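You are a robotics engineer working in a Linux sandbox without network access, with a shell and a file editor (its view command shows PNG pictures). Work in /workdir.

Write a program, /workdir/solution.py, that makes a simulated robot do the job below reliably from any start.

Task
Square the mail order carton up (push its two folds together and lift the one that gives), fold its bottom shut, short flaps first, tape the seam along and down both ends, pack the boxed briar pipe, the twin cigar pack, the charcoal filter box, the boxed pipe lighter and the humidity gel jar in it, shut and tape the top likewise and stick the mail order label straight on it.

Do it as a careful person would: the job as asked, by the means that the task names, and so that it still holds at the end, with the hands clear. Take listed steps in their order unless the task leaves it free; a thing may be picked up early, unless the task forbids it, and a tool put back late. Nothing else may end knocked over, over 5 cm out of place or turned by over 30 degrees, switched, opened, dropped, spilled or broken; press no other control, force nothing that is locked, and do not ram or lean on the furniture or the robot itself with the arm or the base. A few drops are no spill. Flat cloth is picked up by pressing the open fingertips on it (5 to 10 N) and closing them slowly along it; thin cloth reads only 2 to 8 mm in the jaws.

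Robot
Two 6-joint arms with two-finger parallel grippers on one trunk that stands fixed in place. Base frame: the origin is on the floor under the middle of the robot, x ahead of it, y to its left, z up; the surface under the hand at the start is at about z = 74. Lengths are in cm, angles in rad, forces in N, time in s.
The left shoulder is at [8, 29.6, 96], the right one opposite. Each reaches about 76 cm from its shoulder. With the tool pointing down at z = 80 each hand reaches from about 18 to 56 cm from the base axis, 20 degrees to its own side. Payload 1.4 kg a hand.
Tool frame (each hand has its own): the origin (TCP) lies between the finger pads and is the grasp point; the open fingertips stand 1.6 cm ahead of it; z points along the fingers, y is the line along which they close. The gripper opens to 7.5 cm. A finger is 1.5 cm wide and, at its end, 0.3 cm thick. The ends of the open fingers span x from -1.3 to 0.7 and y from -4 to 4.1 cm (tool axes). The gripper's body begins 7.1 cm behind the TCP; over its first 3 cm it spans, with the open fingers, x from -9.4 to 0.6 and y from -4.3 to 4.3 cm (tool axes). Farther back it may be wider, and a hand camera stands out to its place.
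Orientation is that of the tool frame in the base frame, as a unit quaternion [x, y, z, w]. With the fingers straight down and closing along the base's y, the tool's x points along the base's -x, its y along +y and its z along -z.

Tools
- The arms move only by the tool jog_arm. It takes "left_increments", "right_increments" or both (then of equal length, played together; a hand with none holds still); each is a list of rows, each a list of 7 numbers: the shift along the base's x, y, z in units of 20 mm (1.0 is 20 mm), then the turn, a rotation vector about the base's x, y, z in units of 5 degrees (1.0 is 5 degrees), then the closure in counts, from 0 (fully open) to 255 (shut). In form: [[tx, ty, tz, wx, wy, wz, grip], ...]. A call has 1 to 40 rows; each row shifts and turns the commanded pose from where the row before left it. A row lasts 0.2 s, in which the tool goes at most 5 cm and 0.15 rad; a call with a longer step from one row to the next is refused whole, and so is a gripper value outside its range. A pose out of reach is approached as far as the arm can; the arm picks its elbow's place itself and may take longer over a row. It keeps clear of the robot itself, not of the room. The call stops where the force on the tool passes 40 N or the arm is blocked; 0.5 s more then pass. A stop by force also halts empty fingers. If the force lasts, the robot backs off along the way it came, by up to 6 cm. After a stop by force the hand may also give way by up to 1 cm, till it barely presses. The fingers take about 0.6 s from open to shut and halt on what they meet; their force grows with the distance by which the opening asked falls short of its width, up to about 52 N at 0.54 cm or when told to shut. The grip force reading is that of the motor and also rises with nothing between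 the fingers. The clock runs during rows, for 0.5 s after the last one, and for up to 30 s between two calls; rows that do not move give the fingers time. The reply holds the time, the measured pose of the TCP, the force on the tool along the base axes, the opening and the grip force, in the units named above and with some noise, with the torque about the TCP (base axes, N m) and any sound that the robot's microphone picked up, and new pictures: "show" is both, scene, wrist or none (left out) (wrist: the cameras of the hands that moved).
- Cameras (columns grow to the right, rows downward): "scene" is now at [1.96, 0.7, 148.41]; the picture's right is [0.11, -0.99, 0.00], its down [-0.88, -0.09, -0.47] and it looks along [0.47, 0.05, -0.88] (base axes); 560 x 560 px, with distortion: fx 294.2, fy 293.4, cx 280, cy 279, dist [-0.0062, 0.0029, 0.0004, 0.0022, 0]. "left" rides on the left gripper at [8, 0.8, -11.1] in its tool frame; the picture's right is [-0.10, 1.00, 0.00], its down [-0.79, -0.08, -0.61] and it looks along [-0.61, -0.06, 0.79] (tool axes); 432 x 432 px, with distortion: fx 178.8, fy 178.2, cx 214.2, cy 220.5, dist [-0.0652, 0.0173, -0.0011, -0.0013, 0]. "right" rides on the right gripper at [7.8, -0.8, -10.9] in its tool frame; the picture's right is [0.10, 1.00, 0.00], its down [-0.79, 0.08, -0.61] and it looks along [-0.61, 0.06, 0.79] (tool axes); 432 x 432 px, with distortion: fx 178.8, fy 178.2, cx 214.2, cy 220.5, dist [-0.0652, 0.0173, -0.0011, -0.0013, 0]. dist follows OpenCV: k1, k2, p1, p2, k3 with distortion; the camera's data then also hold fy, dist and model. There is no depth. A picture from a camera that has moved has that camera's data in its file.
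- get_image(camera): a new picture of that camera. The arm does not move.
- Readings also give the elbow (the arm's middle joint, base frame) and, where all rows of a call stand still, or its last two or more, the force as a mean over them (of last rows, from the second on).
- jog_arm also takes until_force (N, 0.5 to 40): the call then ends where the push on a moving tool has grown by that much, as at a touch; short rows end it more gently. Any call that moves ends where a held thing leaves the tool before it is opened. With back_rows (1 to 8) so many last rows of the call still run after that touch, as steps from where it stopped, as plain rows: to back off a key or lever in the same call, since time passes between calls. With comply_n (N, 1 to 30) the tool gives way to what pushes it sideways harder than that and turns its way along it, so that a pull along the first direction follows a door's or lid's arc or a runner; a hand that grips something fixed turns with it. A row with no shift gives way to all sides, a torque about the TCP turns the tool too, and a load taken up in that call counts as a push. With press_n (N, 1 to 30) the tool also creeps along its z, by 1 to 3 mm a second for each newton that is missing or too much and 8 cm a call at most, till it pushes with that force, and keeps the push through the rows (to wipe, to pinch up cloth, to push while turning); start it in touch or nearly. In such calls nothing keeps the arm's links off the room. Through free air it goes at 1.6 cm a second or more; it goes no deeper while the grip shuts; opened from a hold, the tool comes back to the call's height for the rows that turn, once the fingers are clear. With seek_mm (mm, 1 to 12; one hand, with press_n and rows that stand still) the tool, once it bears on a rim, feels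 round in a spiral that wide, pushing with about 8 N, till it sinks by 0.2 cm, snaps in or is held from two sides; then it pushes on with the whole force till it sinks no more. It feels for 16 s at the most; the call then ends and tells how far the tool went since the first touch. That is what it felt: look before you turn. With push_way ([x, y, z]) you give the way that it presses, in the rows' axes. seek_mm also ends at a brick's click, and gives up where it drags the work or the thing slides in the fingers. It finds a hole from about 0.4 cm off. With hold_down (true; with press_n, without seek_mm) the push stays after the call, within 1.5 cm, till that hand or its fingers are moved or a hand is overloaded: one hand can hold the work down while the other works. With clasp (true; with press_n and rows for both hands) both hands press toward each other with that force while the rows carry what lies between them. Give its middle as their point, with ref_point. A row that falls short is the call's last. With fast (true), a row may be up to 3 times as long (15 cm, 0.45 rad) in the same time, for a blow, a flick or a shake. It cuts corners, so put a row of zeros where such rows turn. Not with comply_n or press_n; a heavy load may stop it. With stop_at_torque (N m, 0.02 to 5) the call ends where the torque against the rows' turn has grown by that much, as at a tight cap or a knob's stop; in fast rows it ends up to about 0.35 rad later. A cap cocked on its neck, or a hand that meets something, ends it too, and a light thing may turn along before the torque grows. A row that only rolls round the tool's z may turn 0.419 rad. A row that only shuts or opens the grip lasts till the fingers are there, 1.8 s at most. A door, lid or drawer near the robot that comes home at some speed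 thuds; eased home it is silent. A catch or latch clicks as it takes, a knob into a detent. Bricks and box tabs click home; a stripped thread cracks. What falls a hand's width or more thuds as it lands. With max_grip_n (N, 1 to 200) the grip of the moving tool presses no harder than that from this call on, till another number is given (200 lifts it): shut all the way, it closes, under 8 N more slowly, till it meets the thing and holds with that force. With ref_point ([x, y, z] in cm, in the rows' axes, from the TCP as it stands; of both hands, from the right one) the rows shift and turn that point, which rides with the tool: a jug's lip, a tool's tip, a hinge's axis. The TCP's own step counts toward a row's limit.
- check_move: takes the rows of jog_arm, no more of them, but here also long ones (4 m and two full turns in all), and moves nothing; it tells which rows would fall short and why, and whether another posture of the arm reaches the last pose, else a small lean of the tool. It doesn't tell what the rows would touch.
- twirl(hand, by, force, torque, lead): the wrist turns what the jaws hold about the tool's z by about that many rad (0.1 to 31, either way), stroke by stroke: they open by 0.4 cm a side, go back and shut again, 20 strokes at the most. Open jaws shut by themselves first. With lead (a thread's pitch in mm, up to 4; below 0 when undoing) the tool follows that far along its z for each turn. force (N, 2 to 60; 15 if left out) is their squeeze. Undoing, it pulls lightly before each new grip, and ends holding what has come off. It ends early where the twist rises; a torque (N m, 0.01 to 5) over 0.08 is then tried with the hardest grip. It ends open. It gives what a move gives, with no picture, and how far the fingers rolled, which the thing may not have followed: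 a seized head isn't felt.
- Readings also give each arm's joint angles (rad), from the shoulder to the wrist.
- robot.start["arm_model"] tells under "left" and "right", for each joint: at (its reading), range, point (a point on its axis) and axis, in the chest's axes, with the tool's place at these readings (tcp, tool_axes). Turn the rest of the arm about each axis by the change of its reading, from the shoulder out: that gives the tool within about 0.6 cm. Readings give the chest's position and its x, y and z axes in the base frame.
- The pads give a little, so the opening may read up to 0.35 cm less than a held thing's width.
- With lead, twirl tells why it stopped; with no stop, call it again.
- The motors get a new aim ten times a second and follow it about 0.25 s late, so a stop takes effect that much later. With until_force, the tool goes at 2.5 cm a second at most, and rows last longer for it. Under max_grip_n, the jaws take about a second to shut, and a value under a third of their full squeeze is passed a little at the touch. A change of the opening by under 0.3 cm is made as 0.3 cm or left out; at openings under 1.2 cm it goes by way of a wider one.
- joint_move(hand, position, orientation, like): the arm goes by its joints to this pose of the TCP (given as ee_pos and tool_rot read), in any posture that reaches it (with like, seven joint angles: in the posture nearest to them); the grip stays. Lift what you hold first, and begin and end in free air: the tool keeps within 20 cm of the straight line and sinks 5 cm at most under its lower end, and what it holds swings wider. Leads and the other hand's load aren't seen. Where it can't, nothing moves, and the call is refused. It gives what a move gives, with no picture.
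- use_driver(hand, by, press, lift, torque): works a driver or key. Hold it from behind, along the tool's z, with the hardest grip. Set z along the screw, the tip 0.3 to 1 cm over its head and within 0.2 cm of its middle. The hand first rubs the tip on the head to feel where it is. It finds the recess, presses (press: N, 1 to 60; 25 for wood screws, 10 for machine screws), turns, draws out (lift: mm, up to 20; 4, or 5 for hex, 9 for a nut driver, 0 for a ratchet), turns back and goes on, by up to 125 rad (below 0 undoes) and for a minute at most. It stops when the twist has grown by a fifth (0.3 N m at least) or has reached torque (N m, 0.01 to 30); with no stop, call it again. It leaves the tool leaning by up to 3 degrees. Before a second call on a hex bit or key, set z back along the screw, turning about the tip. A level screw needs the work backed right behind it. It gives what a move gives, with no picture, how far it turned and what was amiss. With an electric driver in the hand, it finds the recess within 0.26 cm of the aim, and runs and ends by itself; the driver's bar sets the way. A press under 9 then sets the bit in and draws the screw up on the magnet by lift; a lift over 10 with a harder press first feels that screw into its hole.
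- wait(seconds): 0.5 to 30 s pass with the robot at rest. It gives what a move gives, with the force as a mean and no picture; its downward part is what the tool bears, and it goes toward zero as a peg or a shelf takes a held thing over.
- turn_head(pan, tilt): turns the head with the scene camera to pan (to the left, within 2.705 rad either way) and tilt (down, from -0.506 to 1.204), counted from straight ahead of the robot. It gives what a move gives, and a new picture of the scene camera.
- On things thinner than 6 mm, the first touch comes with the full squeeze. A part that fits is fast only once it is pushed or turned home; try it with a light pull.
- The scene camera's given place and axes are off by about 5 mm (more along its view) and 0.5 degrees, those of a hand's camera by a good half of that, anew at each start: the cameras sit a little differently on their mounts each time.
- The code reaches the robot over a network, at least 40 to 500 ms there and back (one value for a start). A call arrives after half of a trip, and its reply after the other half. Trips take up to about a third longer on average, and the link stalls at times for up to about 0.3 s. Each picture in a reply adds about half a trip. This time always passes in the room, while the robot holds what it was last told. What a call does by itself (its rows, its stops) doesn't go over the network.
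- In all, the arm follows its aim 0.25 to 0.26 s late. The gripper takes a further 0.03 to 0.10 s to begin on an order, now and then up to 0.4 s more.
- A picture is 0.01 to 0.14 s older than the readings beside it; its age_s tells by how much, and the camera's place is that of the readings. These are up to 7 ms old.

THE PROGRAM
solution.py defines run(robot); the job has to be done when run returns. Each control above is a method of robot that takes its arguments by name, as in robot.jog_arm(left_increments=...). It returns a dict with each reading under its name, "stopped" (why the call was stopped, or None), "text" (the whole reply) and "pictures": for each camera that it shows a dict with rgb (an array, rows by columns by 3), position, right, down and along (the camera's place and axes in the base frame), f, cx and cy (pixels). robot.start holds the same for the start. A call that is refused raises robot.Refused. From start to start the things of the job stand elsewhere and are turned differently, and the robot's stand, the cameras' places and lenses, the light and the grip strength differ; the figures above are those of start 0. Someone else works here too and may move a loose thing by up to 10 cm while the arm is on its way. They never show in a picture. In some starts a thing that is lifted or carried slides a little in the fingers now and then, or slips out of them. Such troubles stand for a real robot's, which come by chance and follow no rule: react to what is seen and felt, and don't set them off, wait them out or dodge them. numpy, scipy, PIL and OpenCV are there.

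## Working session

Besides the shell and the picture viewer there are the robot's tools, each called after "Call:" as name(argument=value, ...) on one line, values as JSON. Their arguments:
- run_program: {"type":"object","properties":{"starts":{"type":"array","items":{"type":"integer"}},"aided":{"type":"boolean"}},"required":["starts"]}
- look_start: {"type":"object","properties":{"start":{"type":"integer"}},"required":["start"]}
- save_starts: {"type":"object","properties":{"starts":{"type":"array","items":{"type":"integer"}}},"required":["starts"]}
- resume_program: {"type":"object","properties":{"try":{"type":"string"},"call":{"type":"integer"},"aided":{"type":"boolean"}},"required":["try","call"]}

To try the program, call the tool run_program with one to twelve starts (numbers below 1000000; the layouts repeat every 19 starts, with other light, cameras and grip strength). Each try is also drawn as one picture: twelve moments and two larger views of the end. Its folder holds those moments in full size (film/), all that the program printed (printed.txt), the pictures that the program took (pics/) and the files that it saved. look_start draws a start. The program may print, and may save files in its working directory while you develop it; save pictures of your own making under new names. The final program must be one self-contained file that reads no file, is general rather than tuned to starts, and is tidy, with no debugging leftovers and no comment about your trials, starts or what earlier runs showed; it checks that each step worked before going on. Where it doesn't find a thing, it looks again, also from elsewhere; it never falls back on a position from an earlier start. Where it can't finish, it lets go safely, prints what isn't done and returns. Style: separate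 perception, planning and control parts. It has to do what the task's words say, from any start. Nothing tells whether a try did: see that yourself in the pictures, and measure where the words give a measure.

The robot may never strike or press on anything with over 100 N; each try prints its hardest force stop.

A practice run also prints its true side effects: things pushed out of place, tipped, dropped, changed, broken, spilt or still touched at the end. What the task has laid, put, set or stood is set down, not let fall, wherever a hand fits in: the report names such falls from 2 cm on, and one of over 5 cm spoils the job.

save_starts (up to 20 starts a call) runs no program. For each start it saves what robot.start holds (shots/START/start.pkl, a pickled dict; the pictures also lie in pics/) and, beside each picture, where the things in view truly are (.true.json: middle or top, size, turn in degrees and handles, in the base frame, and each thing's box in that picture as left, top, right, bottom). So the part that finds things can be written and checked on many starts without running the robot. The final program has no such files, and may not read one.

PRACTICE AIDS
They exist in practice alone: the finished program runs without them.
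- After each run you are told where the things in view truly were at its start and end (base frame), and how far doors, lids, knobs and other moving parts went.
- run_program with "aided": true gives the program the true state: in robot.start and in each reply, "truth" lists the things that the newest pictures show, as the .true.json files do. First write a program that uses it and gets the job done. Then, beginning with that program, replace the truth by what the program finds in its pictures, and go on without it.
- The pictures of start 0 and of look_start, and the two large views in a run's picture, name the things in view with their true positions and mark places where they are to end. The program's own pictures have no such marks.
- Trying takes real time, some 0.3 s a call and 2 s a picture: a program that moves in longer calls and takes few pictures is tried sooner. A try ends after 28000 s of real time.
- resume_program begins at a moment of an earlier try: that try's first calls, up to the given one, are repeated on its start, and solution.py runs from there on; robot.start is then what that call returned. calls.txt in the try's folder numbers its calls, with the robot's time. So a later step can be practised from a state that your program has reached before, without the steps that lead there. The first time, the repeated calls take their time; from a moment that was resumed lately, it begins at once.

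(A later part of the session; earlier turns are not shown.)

```bash
cd /workdir && ls
```

```text
__pycache__
cam.py
dev.py
dry.py
dv.py
fitgun.py
fitk.py
hand.py
kin.py
kv.py
lay.py
mont.py
ov.py
pics
pr.sh
runs
s10.py
s11.py
s12.py
s13.py
s2.py
s3.py
s4.py
s5.py
s6.py
s7.py
s8.py
s9.py
search1.py
shots
solution.py
start0
t1.py
tp.py
v
wr.py
```

```bash
cd /workdir && cat dv.py && cat tp.py
```

```text
"""dev control layer: aims with force feed-forward"""
import numpy as np, pickle, os, glob, builtins, copy
from kin import *
np.set_printoptions(precision=1,suppress=True,linewidth=170)
Z=np.array([0,0,1.]); X=np.array([1.,0,0]); Y=np.array([0,1.,0]); TIP=np.array([0,0,1.6]); O3=np.zeros(3)
def rotvec(R): return Rot.from_matrix(R).as_rotvec()
def sind(a): return np.sin(np.radians(a))
def cosd(a): return np.cos(np.radians(a))
def frame(z,x):
    z=unit(z); x=unit(np.asarray(x,float)-z*(z@x)); return np.c_[x,np.cross(z,x),z]
_out=open('out.txt','w') if '/runs/' in os.getcwd() else None
DRY=_out is None
def print(*a,**k):
    if not DRY: builtins.print(*a,file=_out,flush=True)
    elif a and str(a[0]).startswith(('!!','>>')): builtins.print(*a)
class Aim:
    """tool point ref (tool frame) at p, orientation R, pushing on the world with F there"""
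    def __init__(s,p,R,F=O3,g=None,ref=TIP,M=O3): s.p=np.array(p,float); s.R=R; s.F=np.array(F,float); s.g=g; s.ref=np.array(ref,float); s.M=np.array(M,float)
    def but(s,**k):
        a=copy.copy(s)
        for n,v in k.items(): setattr(a,n,np.array(v,float) if n in('p','F','ref','M') else v)
        return a
    def by(s,d): return s.but(p=s.p+d)
    def at(s,ref):
        d=s.R@(np.asarray(ref)-s.ref); return s.but(p=s.p+d,ref=ref,M=s.M-np.cross(d/100,s.F))
    def mix(s,o,k):
        s=s.at(o.ref); return Aim(s.p+(o.p-s.p)*k,rv(rotvec(o.R@s.R.T)*k)@s.R,s.F+(o.F-s.F)*k,o.g if k>0 else s.g,o.ref,s.M+(o.M-s.M)*k)
    @property
    def tcp(s): return s.p-s.R@s.ref
class Bot:
    def __init__(s,robot,resume=None):
        s.r=robot; s.mem={}; s.load={h:None for h in SIDE}
        if resume:
            L=pickle.load(open(glob.glob(f'/workdir/runs/{resume[0]:03d}_*')[0]+'/log.pkl','rb'))[:resume[1]+1]
            for d in L[:-1]: d.pop('pictures',None)
            s.log=L; s.last=s.rep=L[-1]; s.__dict__.update(copy.deepcopy(L[-1]['state'])); return
        s.last=robot.start; s.log=[]; s.T={}
        s.cmd={h:[s.pos(h),s.rot(h)] for h in SIDE}; s.grip={h:0 for h in SIDE}
        s.aim={h:Aim(s.pos(h),s.rot(h),ref=O3) for h in SIDE}
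        s.note(s.last,'start')
    def pos(s,h): return np.array(s.last[h+'_ee_pos'],float)
    def rot(s,h): return Rot.from_quat(s.last[h+'_tool_rot']).as_matrix()
    def tip(s,h,ref=TIP): return s.pos(h)+s.rot(h)@ref
    def q(s,h): return q6(s.last[h+'_joint angles'])
    def state(s): return copy.deepcopy(dict(cmd=s.cmd,grip=s.grip,aim=s.aim,load=s.load,mem=s.mem,T=s.T))
    def note(s,rep,tag):
        if 'left_ee_pos' in rep: s.last=rep
        for t in rep.get('truth',[]): s.T[t['name'].replace('mail order ','').replace('carton ','')]=t
        d={k:v for k,v in s.last.items() if k not in("pictures","truth")}; d.update(rep); d["tag"]=tag; d['state']=s.state(); d['cmd']=d['state']['cmd']
        s.log.append(d); s.rep=rep; return rep
    def save(s):
        if not DRY: pickle.dump(s.log,open('log.pkl','wb'))
    def push(s,h):
        """force that the hand exerts at its ref point, from the joints' give"""
        q=s.q(h); qc=ik(h,*s.cmd[h])
        if qc is None: return O3
        tau=(q-qc)*KP; c=s.tip(h,s.aim[h].ref)
        if s.load[h]: tau=tau-torques(h,q,[(s.tip(h,s.load[h][1]),-s.load[h][0]*Z)])
        J=np.array([torques(h,q,[(c,e)]) for e in np.eye(3)]).T; W=1/np.array([.6,.8,.8,.15,.12,.1])
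        return -np.linalg.lstsq(J*W[:,None],tau*W,rcond=None)[0]
    def show(s,h,tag=''):
        a=s.aim[h]; p=s.tip(h,a.ref)
        print(f"#{len(s.log)-1} {tag:8s} t={s.last['clock']:.0f} {h[0]}",p,'err',p-a.p,'r',np.degrees(rotvec(s.rot(h)@a.R.T)).round(),'push',s.push(h).round(),'w',s.last[h+'_grip_width'],(s.last['stopped'] or '')[:50])
    def command(s,h,a):
        q=ik(h,a.tcp,a.R)
        if q is None: return a.tcp,a.R
        loads=[(a.p,-a.F)]
        if s.load[h]: loads.append((a.tcp+a.R@s.load[h][1],-s.load[h][0]*Z))
        A=fk(h,q,True)[3]
        return fk(h,q-(torques(h,q,loads)-A@a.M)/KP)
    def move(s,left=None,right=None,v=15,w=35,tag='',hold=0,quiet=False,obs=None,**kw):
        """each hand: an Aim or a list of Aims (way points, passed together); v cm/s, w deg/s"""
        ways={h:(a if isinstance(a,list) else [a]) for h,a in(('left',left),('right',right)) if a is not None}
        n=max(map(len,ways.values())); rows={h:[] for h in ways}; cur=dict(s.aim); g=dict(s.grip)
        for k in range(n):
            nxt={h:wy[min(k,len(wy)-1)] for h,wy in ways.items()}; m=1
            for h,a in nxt.items():
                c0,c1=s.command(h,cur[h]),s.command(h,a)
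                m=max(m,np.linalg.norm(cur[h].at(a.ref).p-a.p)/(v*.2),np.degrees(np.linalg.norm(rotvec(a.R@cur[h].R.T)))/(w*.2),np.linalg.norm(c1[0]-c0[0])/min(4,v*.2),np.linalg.norm(rotvec(c1[1]@c0[1].T))/.12)
            m=int(np.ceil(m-1e-6))
            for h,a in nxt.items():
                if a.g is not None: g[h]=a.g
                rows[h]+=[cur[h].mix(a,(j+1)/m).but(g=g[h]) for j in range(m)]; cur[h]=a
        for h in rows: rows[h]+=[rows[h][-1]]*hold
        cmds={h:[s.command(h,a) for a in r] for h,r in rows.items()}
        for h,c in cmds.items():
            m=[min(margin(h,*x),margin(h,a.tcp,a.R)) for x,a in zip(c,rows[h])]; k=int(np.argmin(m))
            if m[k]<0.06:
                q=ik(h,*c[k]); print('!! margin',tag,h,k,len(c),round(m[k],2),c[k][0],None if q is None else list(map(float,q.round(2))))
        N=len(next(iter(rows.values())))
        if DRY:
            import hand; worst=(9,)
            for k in sorted({*range(0,N,3),N-1}):
                A=[rows[h][k] if h in rows else s.aim[h].but(g=s.grip[h]) for h in SIDE]
                worst=min(worst,(*hand.nearest(*[hand.H(h,a,7.5*(1-a.g/255)) for h,a in zip(SIDE,A)]),k))
            for h in rows:
                if obs:
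                    w=min((*hand.nearest(hand.H(h,a,7.5*(1-a.g/255)),obs),k) for k,a in list(enumerate(rows[h]))[::2])
                    if w[0]<1.5: print('!! obs',tag,h,round(w[0],1),w[1:],N)
            if worst[0]<2.5: print('!! arms',tag,round(worst[0],1),worst[1:],N)
        for k in range(0,N,40):
            a={}
            for h in rows:
                p,R=s.cmd[h]; out=[]
                for (p1,R1),am in zip(cmds[h][k:k+40],rows[h][k:k+40]):
                    out.append([float(x) for x in(*((p1-p)/2),*(np.degrees(rotvec(R1@R.T))/5),am.g)]); p,R=p1,R1
                    if DRY and (np.linalg.norm(out[-1][:3])>2.5 or np.linalg.norm(out[-1][3:6])>1.71): print('!! long row',tag,h,np.array(out[-1]))
                s.cmd[h]=[p,R]; s.aim[h]=am.but(g=None); s.grip[h]=am.g; a[h+'_increments']=out
            kk=dict(kw)
            if k+40<N: kk.pop('show',None)
            rep=s.r.jog_arm(**a,**kk)
            far=[l for l in rep['text'].split('\n') if 'out of reach' in l]
            if far and not rep['stopped']: rep['stopped']=far[0]
            if rep['stopped']:
                print('STOP',tag,rep['stopped'][:150]); s.last=rep
                for h in rows: s.cmd[h]=[s.pos(h),s.rot(h)]; s.aim[h]=Aim(s.pos(h),s.rot(h),ref=O3).at(s.aim[h].ref)
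            s.note(rep,tag)
            if rep['stopped']: break
        if not quiet:
            for h in rows: s.show(h,tag)
        return rep
    def pic(s,cam,tag=''): return s.note(s.r.get_image(camera=cam),tag)
    def wait(s,t): return s.note(s.r.wait(seconds=t),'wait')
    def angles(s):
        tr=s.rep.get('truth',[])
        if not tr: return
        T={t['name']:t for t in tr}
        print('   A',' '.join(f"{''.join(w[0] for w in t['name'].split()[3:])}={t['now']:.0f}" for t in sorted(tr,key=lambda t:t['name'].split()[::-1]) if 'now' in t and (abs(t['now'])>1.5) and 'back wall' not in t['name']),
              [(t['centre'],t['yaw'],t['tilt']) for t in tr if t['name']=='mail order carton'],[(t['top'],t['yaw']) for t in tr if t['name'].endswith('inside')])
def main(f,resume=None):
    def run(robot):
        b=Bot(robot,resume); robot_bot.append(b)
        try: f(b)
        except Exception:
            import traceback; builtins.print(traceback.format_exc()[-700:])
        b.save()
    return run
robot_bot=[]
def clasp(h,c,psi,P=0,gap=0,yaw=0,beta=40,g=None):
    F=Rz(yaw); n=F@(-SIDE[h]*Y); f=F@(cosd(psi)*X-sind(psi)*Z)
    return Aim(np.array(c)-(12.7+gap)*n,frame(cosd(beta)*n+sind(beta)*f,sind(beta)*n-cosd(beta)*f),P*n,g,ref=(.6,0,1.6))
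def both(c,psi,P=0,gap=0,yaw=0,**k): return [clasp(h,c,psi,P,gap,yaw,**k) for h in SIDE]
def pairs(L): return [list(x) for x in zip(*L)]
def pinch(p,tilt,yaw=0,g=None,skew=0):
    F=Rz(yaw); return Aim(p,frame(F@(sind(tilt)*X-cosd(tilt)*Z),F@-Y)@Ry(skew),g=g,ref=(0,0,-1))
def fork(h,p,F=O3,tilt=40,yaw=0,psi=85,g=0): return Aim(p,clasp(h,O3,psi,yaw=yaw,beta=90-tilt).R@Rz(180),F,g,ref=(-.5,0,1.6))
def nip(h,p,tilt=0,yaw=0,g=None,skew=-30,F=O3,ref=(0,0,-1)):
    G=Rz(yaw); return Aim(p,frame(G@(sind(tilt)*X-cosd(tilt)*Z),G@(SIDE[h]*Y))@Ry(skew),F,g,ref)
def box(b):
    t=b.T['carton']; i=b.T['inside']; yaw=i['yaw']+90
    return np.array(i['top'])+.6*Z,yaw,Rz(yaw)@-Y,Rz(yaw)@X
def arc(H,n,al,r): return H+r*(sind(al)*n+cosd(al)*Z)
def nor(n,al): return cosd(al)*n-sind(al)*Z
def jmix(h,a,c,n=4):
    """way points from a to c, straight in the joints"""
    q0,q1=ik(h,a.tcp,a.R),ik(h,c.tcp,c.R)
    return [Aim(*fk(h,q0+(q1-q0)*k/n),g=c.g,ref=O3) for k in range(1,n)]+[c]
ROLLER=np.array([14.15,-5.1,0]); GCOM=np.array([2.7,.2,0])
def gunR(t,phi,lean=0):
    T=Rz(t)@X; Xg=-(cosd(phi)*T+sind(phi)*Z); Yg=-sind(phi)*T+cosd(phi)*Z
    return rv(T*np.radians(lean))@np.c_[Xg,Yg,np.cross(Xg,Yg)]
class Grip:
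    def __init__(s,flip,tau,hx=-6,hz=-.6): s.R=Ry(-tau)@DOWN@Rz(180*flip); s.p=np.array([hx,-1.7,hz])
    def tool(s,p): return s.R.T@(p-s.p)
    def lying(s,c,yaw,g=None,up=0,back=0):
        G=Rz(yaw); return Aim(np.array([*c[:2],76.9+up])+G@s.p-back*(G@s.R)[:,2],G@s.R,g=g,ref=O3)
    def roller(s,c,t,phi,F=O3,lean=0): return Aim(c,gunR(t,phi,lean)@s.R,F,ref=s.tool(ROLLER))
    @property
    def load(s): return (4.,s.tool(GCOM))
def gun(b):
    t=b.T['red tape gun']; print('   gun',t['centre'],t['yaw'],t['tilt'],t.get('handles'),[k for k in b.T if 'tape' in k and 'gun' not in k]); return np.array(t['centre']),t['yaw']
def gunpose(b):
    """true roller place and frame, from middle, handle and tilt"""
    from scipy.optimize import least_squares
    t=b.T['red tape gun']; c=np.array(t['centre']); d=np.array(t['handles'][0])-c; G0=b.rot('right')@b.mem['grip'].R.T
    def res(x):
        G=rv(x)@G0; return np.r_[G@[-9.4,-1.8,0]-d,(np.degrees(np.arccos(G[2,2]))-t['tilt'])*.15,x*1.0]
    x=least_squares(res,O3).x; G=rv(x)@G0; return c+G@ROLLER,G,np.degrees(x)
def tapes(b): return {k:{n:v for n,v in t.items() if n not in('name','box')} for k,t in b.T.items() if 'tape' in k and 'gun' not in k}
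class Bx:
    """upright carton: C = middle of the upper rim"""
    def __init__(s,C,yaw): s.C=np.array(C,float); s.yaw=yaw; s.u=Rz(yaw)@-Y; s.v=Rz(yaw)@X
    def P(s,u,v,z=0): return s.C+u*s.u+v*s.v+z*Z
    def D(s,u,v,z=0): return u*s.u+v*s.v+z*Z
    def near(s,al,g=None,D=0,out=0,skew=-73,r=6.3,m=1):
        a=nip('left',arc(s.P(-11.2-out,-8.5),s.v,al,r),-al,s.yaw,g,skew=skew,ref=O3)
        return a.but(F=-D*Z,M=-m*D*.01*(8.5-r*sind(al))*s.u)
    def far(s,al,g=None,D=0,out=0,beta=25,r=6.5,m=1):
        return Aim(arc(s.P(11.2+out,8.5),-s.v,al,r),clasp('right',O3,90-al,yaw=s.yaw,beta=beta).R,-D*Z,g,ref=O3,M=m*D*.01*(8.5-r*sind(al))*s.u)
    def bridge(s,h,ut,v,z,F=0,tilt=53,slew=0,g=255):
        n=-s.u if h=='right' else s.u; n=Rz(slew)@n
        return Aim(s.P(ut,v,z),frame(sind(tilt)*n-cosd(tilt)*Z,-Z),-F*Z,g,ref=(.6,0,1.6)).at((5.2,0,-4.5)).but(M=O3)
    def obs(s,**k):
        import hand; return hand.carton(s.C,s.yaw,**k)
def ramp(B,al,u,F,tilt,s_=None,g=255,d=0):
    """finger's outer face draws the far flap toward the robot; s_ = how far up the finger the flap's edge lies"""
    R=frame(sind(tilt)*B.v-cosd(tilt)*Z,B.u); n=-cosd(tilt+15)*B.v-sind(tilt+15)*Z
    sg=np.sign(R[:,1]@n)
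    return Aim(arc(B.P(u,8.5),-B.v,al,8.5)-d*n,R,F*n,g,ref=(-.3,sg*(.3+.27*s_),1.6-s_))
def seen(b,B):
    if DRY: return B
    C,yaw,_,_=box(b); return Bx(C,yaw)
def ski(B,u,v,z,F=0,lean=20,slew=0,tilt=42,g=255):
    n=Rz(slew)@-B.v; R=frame(sind(tilt)*n-cosd(tilt)*Z,Z); R=rv(-n*np.radians(lean))@R
    return Aim(B.P(u,v,z),R,-F*Z,g,ref=(-4.9,0,-1.9))
def back(B,u,v,z,F=0,tilt=34,lean=-22): return Aim(B.P(u,v,z),ski(B,0,0,0,lean=lean,tilt=tilt).R,-F*Z,255,ref=(0,0,1.6))
def gunhulls(c,G):
    import hand; a=np.radians(np.arange(0,360,45))
    out={'handle':hand.boxpts((-15.3,-3.6),(-3.3,-.1),(-1.3,1.3)),'roll':np.array([[3.2+5.4*np.cos(t),1+5.4*np.sin(t),z] for t in a for z in(-2.9,2.9)]),'head':hand.boxpts((8,15.3),(-6.3,-2),(-2.9,2.9))}
    return {k:c+(p-ROLLER)@G.T for k,p in out.items()}
def ski2(B,u,v,z,F=0,lean=-20,tilt=30): return ski(B,u,v,z,F,lean=lean,tilt=tilt).but(ref=(-1.9,0,.5))
def hug(c,psi,P=0,gap=0,yaw=0,beta=40,g=None): return both(c,psi,P,gap-4,yaw,beta=beta,g=g)
def tongs(B,v,z,P=0,gap=0,tilt=35,hy=(10,10),lean=(0,0),Fz=0):
    return [Aim(np.array([*B.P(-s*(12.7+gap),v)[:2],z]),Rz(y)@Ry(-l)@Rx(-s*tilt)@DOWN,s*P*B.u-Fz*Z,255,ref=(0,-s*.3,1.6)) for s,y,l in zip((1,-1),hy,lean)]
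def flat(p,az,tilt,g=None,spin=-1,F=O3): return Aim(p,frame(Rz(az)@np.array([cosd(tilt),0,-sind(tilt)]),Rz(az)@(spin*Y)),F,g)
def lab(b):
    t=[t for t in b.rep.get('truth',[]) if t['name']=='mail order label']; print('   label',[{k:v for k,v in x.items() if k not in('name','box')} for x in t],b.rep.get('heard'))
def flat(p,az,tilt,g=None,spin=-1,F=O3,skew=25): return Aim(p,Rz(az)@Ry(tilt)@Rz(skew)@frame(X,spin*Y),F,g)
from dv import *; import hand
class Tp:
    def __init__(s,b,C=(39.2,-8.6,92.9),yaw=4):
        s.b=b; s.C=np.array(C); s.u=Rz(yaw)@-Y; s.v=Rz(yaw)@X; s.t=90+yaw; s.G=b.mem['grip']=Grip(1,10,hx=-6); s.off=np.array([1.25,0,.2]); s.lean=-5
    def A(s,x,dz,ph,Fu=0,Fz=0,dv=0): return s.G.roller(s.C+x*s.u+dz*Z+s.off+dv*s.v,s.t,ph,-Fu*s.u-Fz*Z,lean=s.lean)
    def go(s,W,tag,v=4,**k):
        b=s.b; b.move(right=W,v=v,tag=tag,show='scene',quiet=True,**k); c,G,x=gunpose(b); d=c-s.C; F=b.push('right'); i=b.T['inside']; e=np.array(i['top'])-s.C
        print(len(b.log)-1,tag,'roller',np.array([d@s.u,d@s.v,d[2]]),'push',np.array([F@s.u,F@s.v,F[2]]),'rot',x.round(),'box',np.array([e@s.u,e@s.v,e[2]+.8]),i['yaw'],[b.T[k+' bottom flap']['now'] for k in('front','back')],b.rep.get('heard'),b.rep['stopped'])
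    def look(s):
        b=s.b; a=b.aim['right']
        b.move(right=[s.A(-17,5,50),s.A(0,10,70),s.A(25,6,100)],v=12,tag='aside',show='scene',quiet=True); print(b.rep.get('heard'))
        h=Aim(s.C-24*s.u+3*s.v+1*Z,Rz(-80)@Ry(-30)@DOWN,ref=O3); b.move(jmix('left',b.aim['left'],h.by(6*Z))+[h],tag='look',quiet=True,show='wrist')
def fetch(b,c,gy,c2,gy2):
    N=Grip(0,30); Fl=Grip(1,10,hx=-6)
    b.move(right=jmix('right',b.aim['right'],N.lying(c,gy,0,up=10)),tag='over',quiet=True)
    b.move(right=N.lying(c,gy),v=8,quiet=True); b.move(right=N.lying(c,gy,255),hold=5,tag='shut'); b.load['right']=N.load
    b.move(right=[N.lying(c,gy,up=1.5),N.lying(c2,gy2,up=1.5),N.lying(c2,gy2)],v=6,quiet=True); b.load['right']=None
    b.move(right=N.lying(c2,gy2),quiet=True); b.move(right=N.lying(c2,gy2,0),hold=3,quiet=True)
    a=N.lying(c2,gy2,up=9); b.move(right=a,tag='up',show='scene',quiet=True)
    if not DRY: c2,gy2=gun(b)
    b.move(right=jmix('right',a,Fl.lying(c2,gy2,0,up=9),6),quiet=True)
    b.move(right=Fl.lying(c2,gy2),v=8,quiet=True); b.move(right=Fl.lying(c2,gy2,255),hold=5,tag='shut'); b.load['right']=Fl.load
    b.move(right=Fl.lying(c2,gy2,up=12),v=8,quiet=True)
```

```bash
cd /workdir && cat kin.py && cat cam.py && cat solution.py
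```

```text
import numpy as np
from scipy.spatial.transform import Rotation as Rot
SIDE={'left':1.0,'right':-1.0}
Q_LO=np.array([-2.583,-1.536,0.035,-1.536,0.035,-2.059])
Q_HI=np.array([3.019,2.059,3.054,1.536,3.107,2.059])
def rv(v): return Rot.from_rotvec(np.asarray(v,float)).as_matrix()
def Rx(d): return rv([np.radians(d),0,0])
def Ry(d): return rv([0,np.radians(d),0])
def Rz(d): return rv([0,0,np.radians(d)])
def unit(v): v=np.asarray(v,float); return v/np.linalg.norm(v)
DOWN=np.diag([-1.,1.,-1.])
def geom(hand):
    s=SIDE[hand]
    P=np.array([[6,30*s,91.9],[8,30*s,96],[8,30*s,122.4],[2,30*s,146.9],[2,30*s,154.3],[2,30*s,154.3]],float)
    A=np.array([[0,0,-s],[0,1,0],[0,1,0],[0,1,0],[-s,0,0],[0,1,0]],float)
    t=np.array([6.4,30*s-16.63*s,154.3]); T=np.array([[1,0,0],[0,0,-s],[0,s,0]],float)
    return P,A,t,T
def fk(hand,q,points=False):
    P,A,t,T=geom(hand); R=np.eye(3); o=np.zeros(3); pts=[]; axes=[]
    for p,a,qi in zip(P,A,q):
        pts.append(R@p+o); axes.append(R@a)
        r=rv(a*qi); o=o+R@(p-r@p); R=R@r
    if points: return R@t+o,R@T,np.array(pts),np.array(axes)
    return R@t+o,R@T
def q6(q7): return np.array([q7[0],q7[1],q7[3],q7[4],q7[5],q7[6]])
def ik(hand,p,R):
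    """joint angles of the elbow-up posture, or None"""
    s=SIDE[hand]; p=np.asarray(p,float)
    W=p-4.4*R[:,0]-16.63*R[:,2]
    d=W-np.array([6,30*s,96]); az=np.arctan2(d[1],d[0])
    Ra=rv([0,0,-az])@R; z=Ra[:,2]
    q5=np.arccos(np.clip(-s*z[1],-1,1))
    pitch=np.arctan2(z[0],z[2])%(2*np.pi)
    if pitch>1.6*np.pi: pitch-=2*np.pi
    r=np.hypot(d[0],d[1])-2-7.4*np.sin(pitch); h=d[2]-7.4*np.cos(pitch)
    L1,L2,off=26.4,np.hypot(6,24.5),np.arctan2(6,24.5)
    D=np.hypot(r,h); c=(D*D-L1*L1-L2*L2)/(2*L1*L2)
    if abs(c)>1: return None
    e=np.arccos(c); q2=np.arctan2(r,h)-np.arctan2(L2*np.sin(e),L1+L2*np.cos(e)); q3=e+off
    q=np.array([-s*az,q2,q3,pitch-q2-q3,q5,0.])
    _,R0=fk(hand,q); M=R0.T@R
    q[5]=-s*np.arctan2(M[1,0],M[0,0])
    return q
def margin(hand,p,R):
    q=ik(hand,p,R)
    if q is None: return -1.0
    m=np.minimum(q-Q_LO,Q_HI-q); m[2]=min(m[2],q[2]-0.30)
    return float(m.min())
KP=np.array([80,80,80,10,10,10.])
def torques(hand,q,loads):
    _,_,P,A=fk(hand,q,True)
    return sum(np.einsum('ij,ij->i',A,np.cross((np.asarray(c)-P)/100,F)) for c,F in loads)
def ff(hand,p,R,loads,kp=KP):
    """command that rests at p,R under loads [(point, force on the tool)]"""
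    q=ik(hand,p,R)
    if q is None: return p,R
    return fk(hand,q-torques(hand,q,loads)/kp)
if __name__=='__main__':
    import pickle
    np.set_printoptions(precision=3,suppress=True)
    for i in [0,3,6]:
        s=pickle.load(open(f'shots/{i}/start.pkl','rb'))
        for h in SIDE:
            q=q6(s[h+'_joint angles']); p,R=fk(h,q)
            print(p-s[h+'_ee_pos'],Rot.from_matrix(R.T@Rot.from_quat(s[h+'_tool_rot']).as_matrix()).as_rotvec(),ik(h,p,R)-q)
    rng=np.random.default_rng(0); bad=0
    for k in range(500):
        for h in SIDE:
            q=rng.uniform([-1,0,.5,-1.4,.2,-2],[1,1.2,2.2,1.4,2.9,2]); p,R=fk(h,q); qq=ik(h,p,R)
            bad+= qq is None or np.abs(qq-q).max()>1e-4
    print(bad)
import numpy as np, cv2
from kin import *
class Cam:
    def __init__(s,p):
        s.rgb=p['rgb']; s.t=np.array(p['position'],float)
        M=np.array([p['right'],p['down'],p['along']],float).T; u,_,v=np.linalg.svd(M); s.R=u@v
        s.K=np.array([[p['f'],0,p['cx']],[0,p.get('fy',p['f']),p['cy']],[0,0,1.]]); s.d=np.array(p.get('dist',np.zeros(5)),float)
    def proj(s,P):
        P=np.asarray(P,float); X=(P.reshape(-1,3)-s.t)@s.R; x,y=X[:,0]/X[:,2],X[:,1]/X[:,2]; r=x*x+y*y; k1,k2,p1,p2,k3=s.d
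        g=1+k1*r+k2*r*r+k3*r**3
        u=x*g+2*p1*x*y+p2*(r+2*x*x); v=y*g+p1*(r+2*y*y)+2*p2*x*y
        return np.c_[u*s.K[0,0]+s.K[0,2],v*s.K[1,1]+s.K[1,2]].reshape(P.shape[:-1]+(2,))
    def ray(s,uv):
        uv=np.asarray(uv,float); n=cv2.undistortPointsIter(uv.reshape(-1,1,2),s.K,s.d,None,None,(3,20,1e-6)).reshape(-1,2)
        return (np.c_[n,np.ones(len(n))]@s.R.T).reshape(uv.shape[:-1]+(3,))
    def onz(s,uv,z):
        d=s.ray(uv); return s.t+d*((z-s.t[2])/d[...,2:3])
    def ortho(s,z,x0,x1,y0,y1,res=0.1):
        xs=np.arange(x1,x0,-res); ys=np.arange(y1,y0,-res); X,Y=np.meshgrid(xs,ys,indexing='ij')
        uv=s.proj(np.stack([X,Y,np.full_like(X,z)],-1)).astype(np.float32)
        return cv2.remap(s.rgb,uv[...,0],uv[...,1],cv2.INTER_CUBIC)
def rect(c,size,yaw,z=None):
    R=Rz(yaw); c=np.array(c,float); 
    if z is not None: c[2]=z
    return np.array([c+R@[a*size[0]/2,b*size[1]/2,0] for a,b in((-1,-1),(1,-1),(1,1),(-1,1))])
def draw(im,uv,sc=1,col=(255,0,255),closed=True):
    cv2.polylines(im,[np.round(((np.asarray(uv)+.5)*sc-.5)*8).astype(np.int32)],closed,col,1,cv2.LINE_AA,3)
import sys; sys.path.insert(0,'/workdir')
from tp import *
def home(h): return Aim((36,36*SIDE[h],112),Rz(10*SIDE[h])@Ry(-55)@DOWN,g=0,ref=O3)
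def f(b):
    b.move(*[jmix(h,b.aim[h],home(h)) for h in SIDE],v=25,quiet=True,show='wrist')
    b.note(b.r.turn_head(pan=-.15,tilt=1.0),'head')
    A=lambda h,az,r,z,t:Aim(np.array([6,30*SIDE[h],z])+r*Rz(az*SIDE[h])@X,Rz(az*SIDE[h])@Ry(-t)@DOWN,ref=O3)
    b.move(right=A('right',35,22,101,5),v=25,quiet=True,show='wrist')
    b.move(A('left',-15,26,100,5),A('right',-15,26,100,5),v=25,quiet=True,show='both')
    b.move(A('left',-50,30,100,5),home('right'),v=25,quiet=True); b.pic('left')
run=main(f)
```

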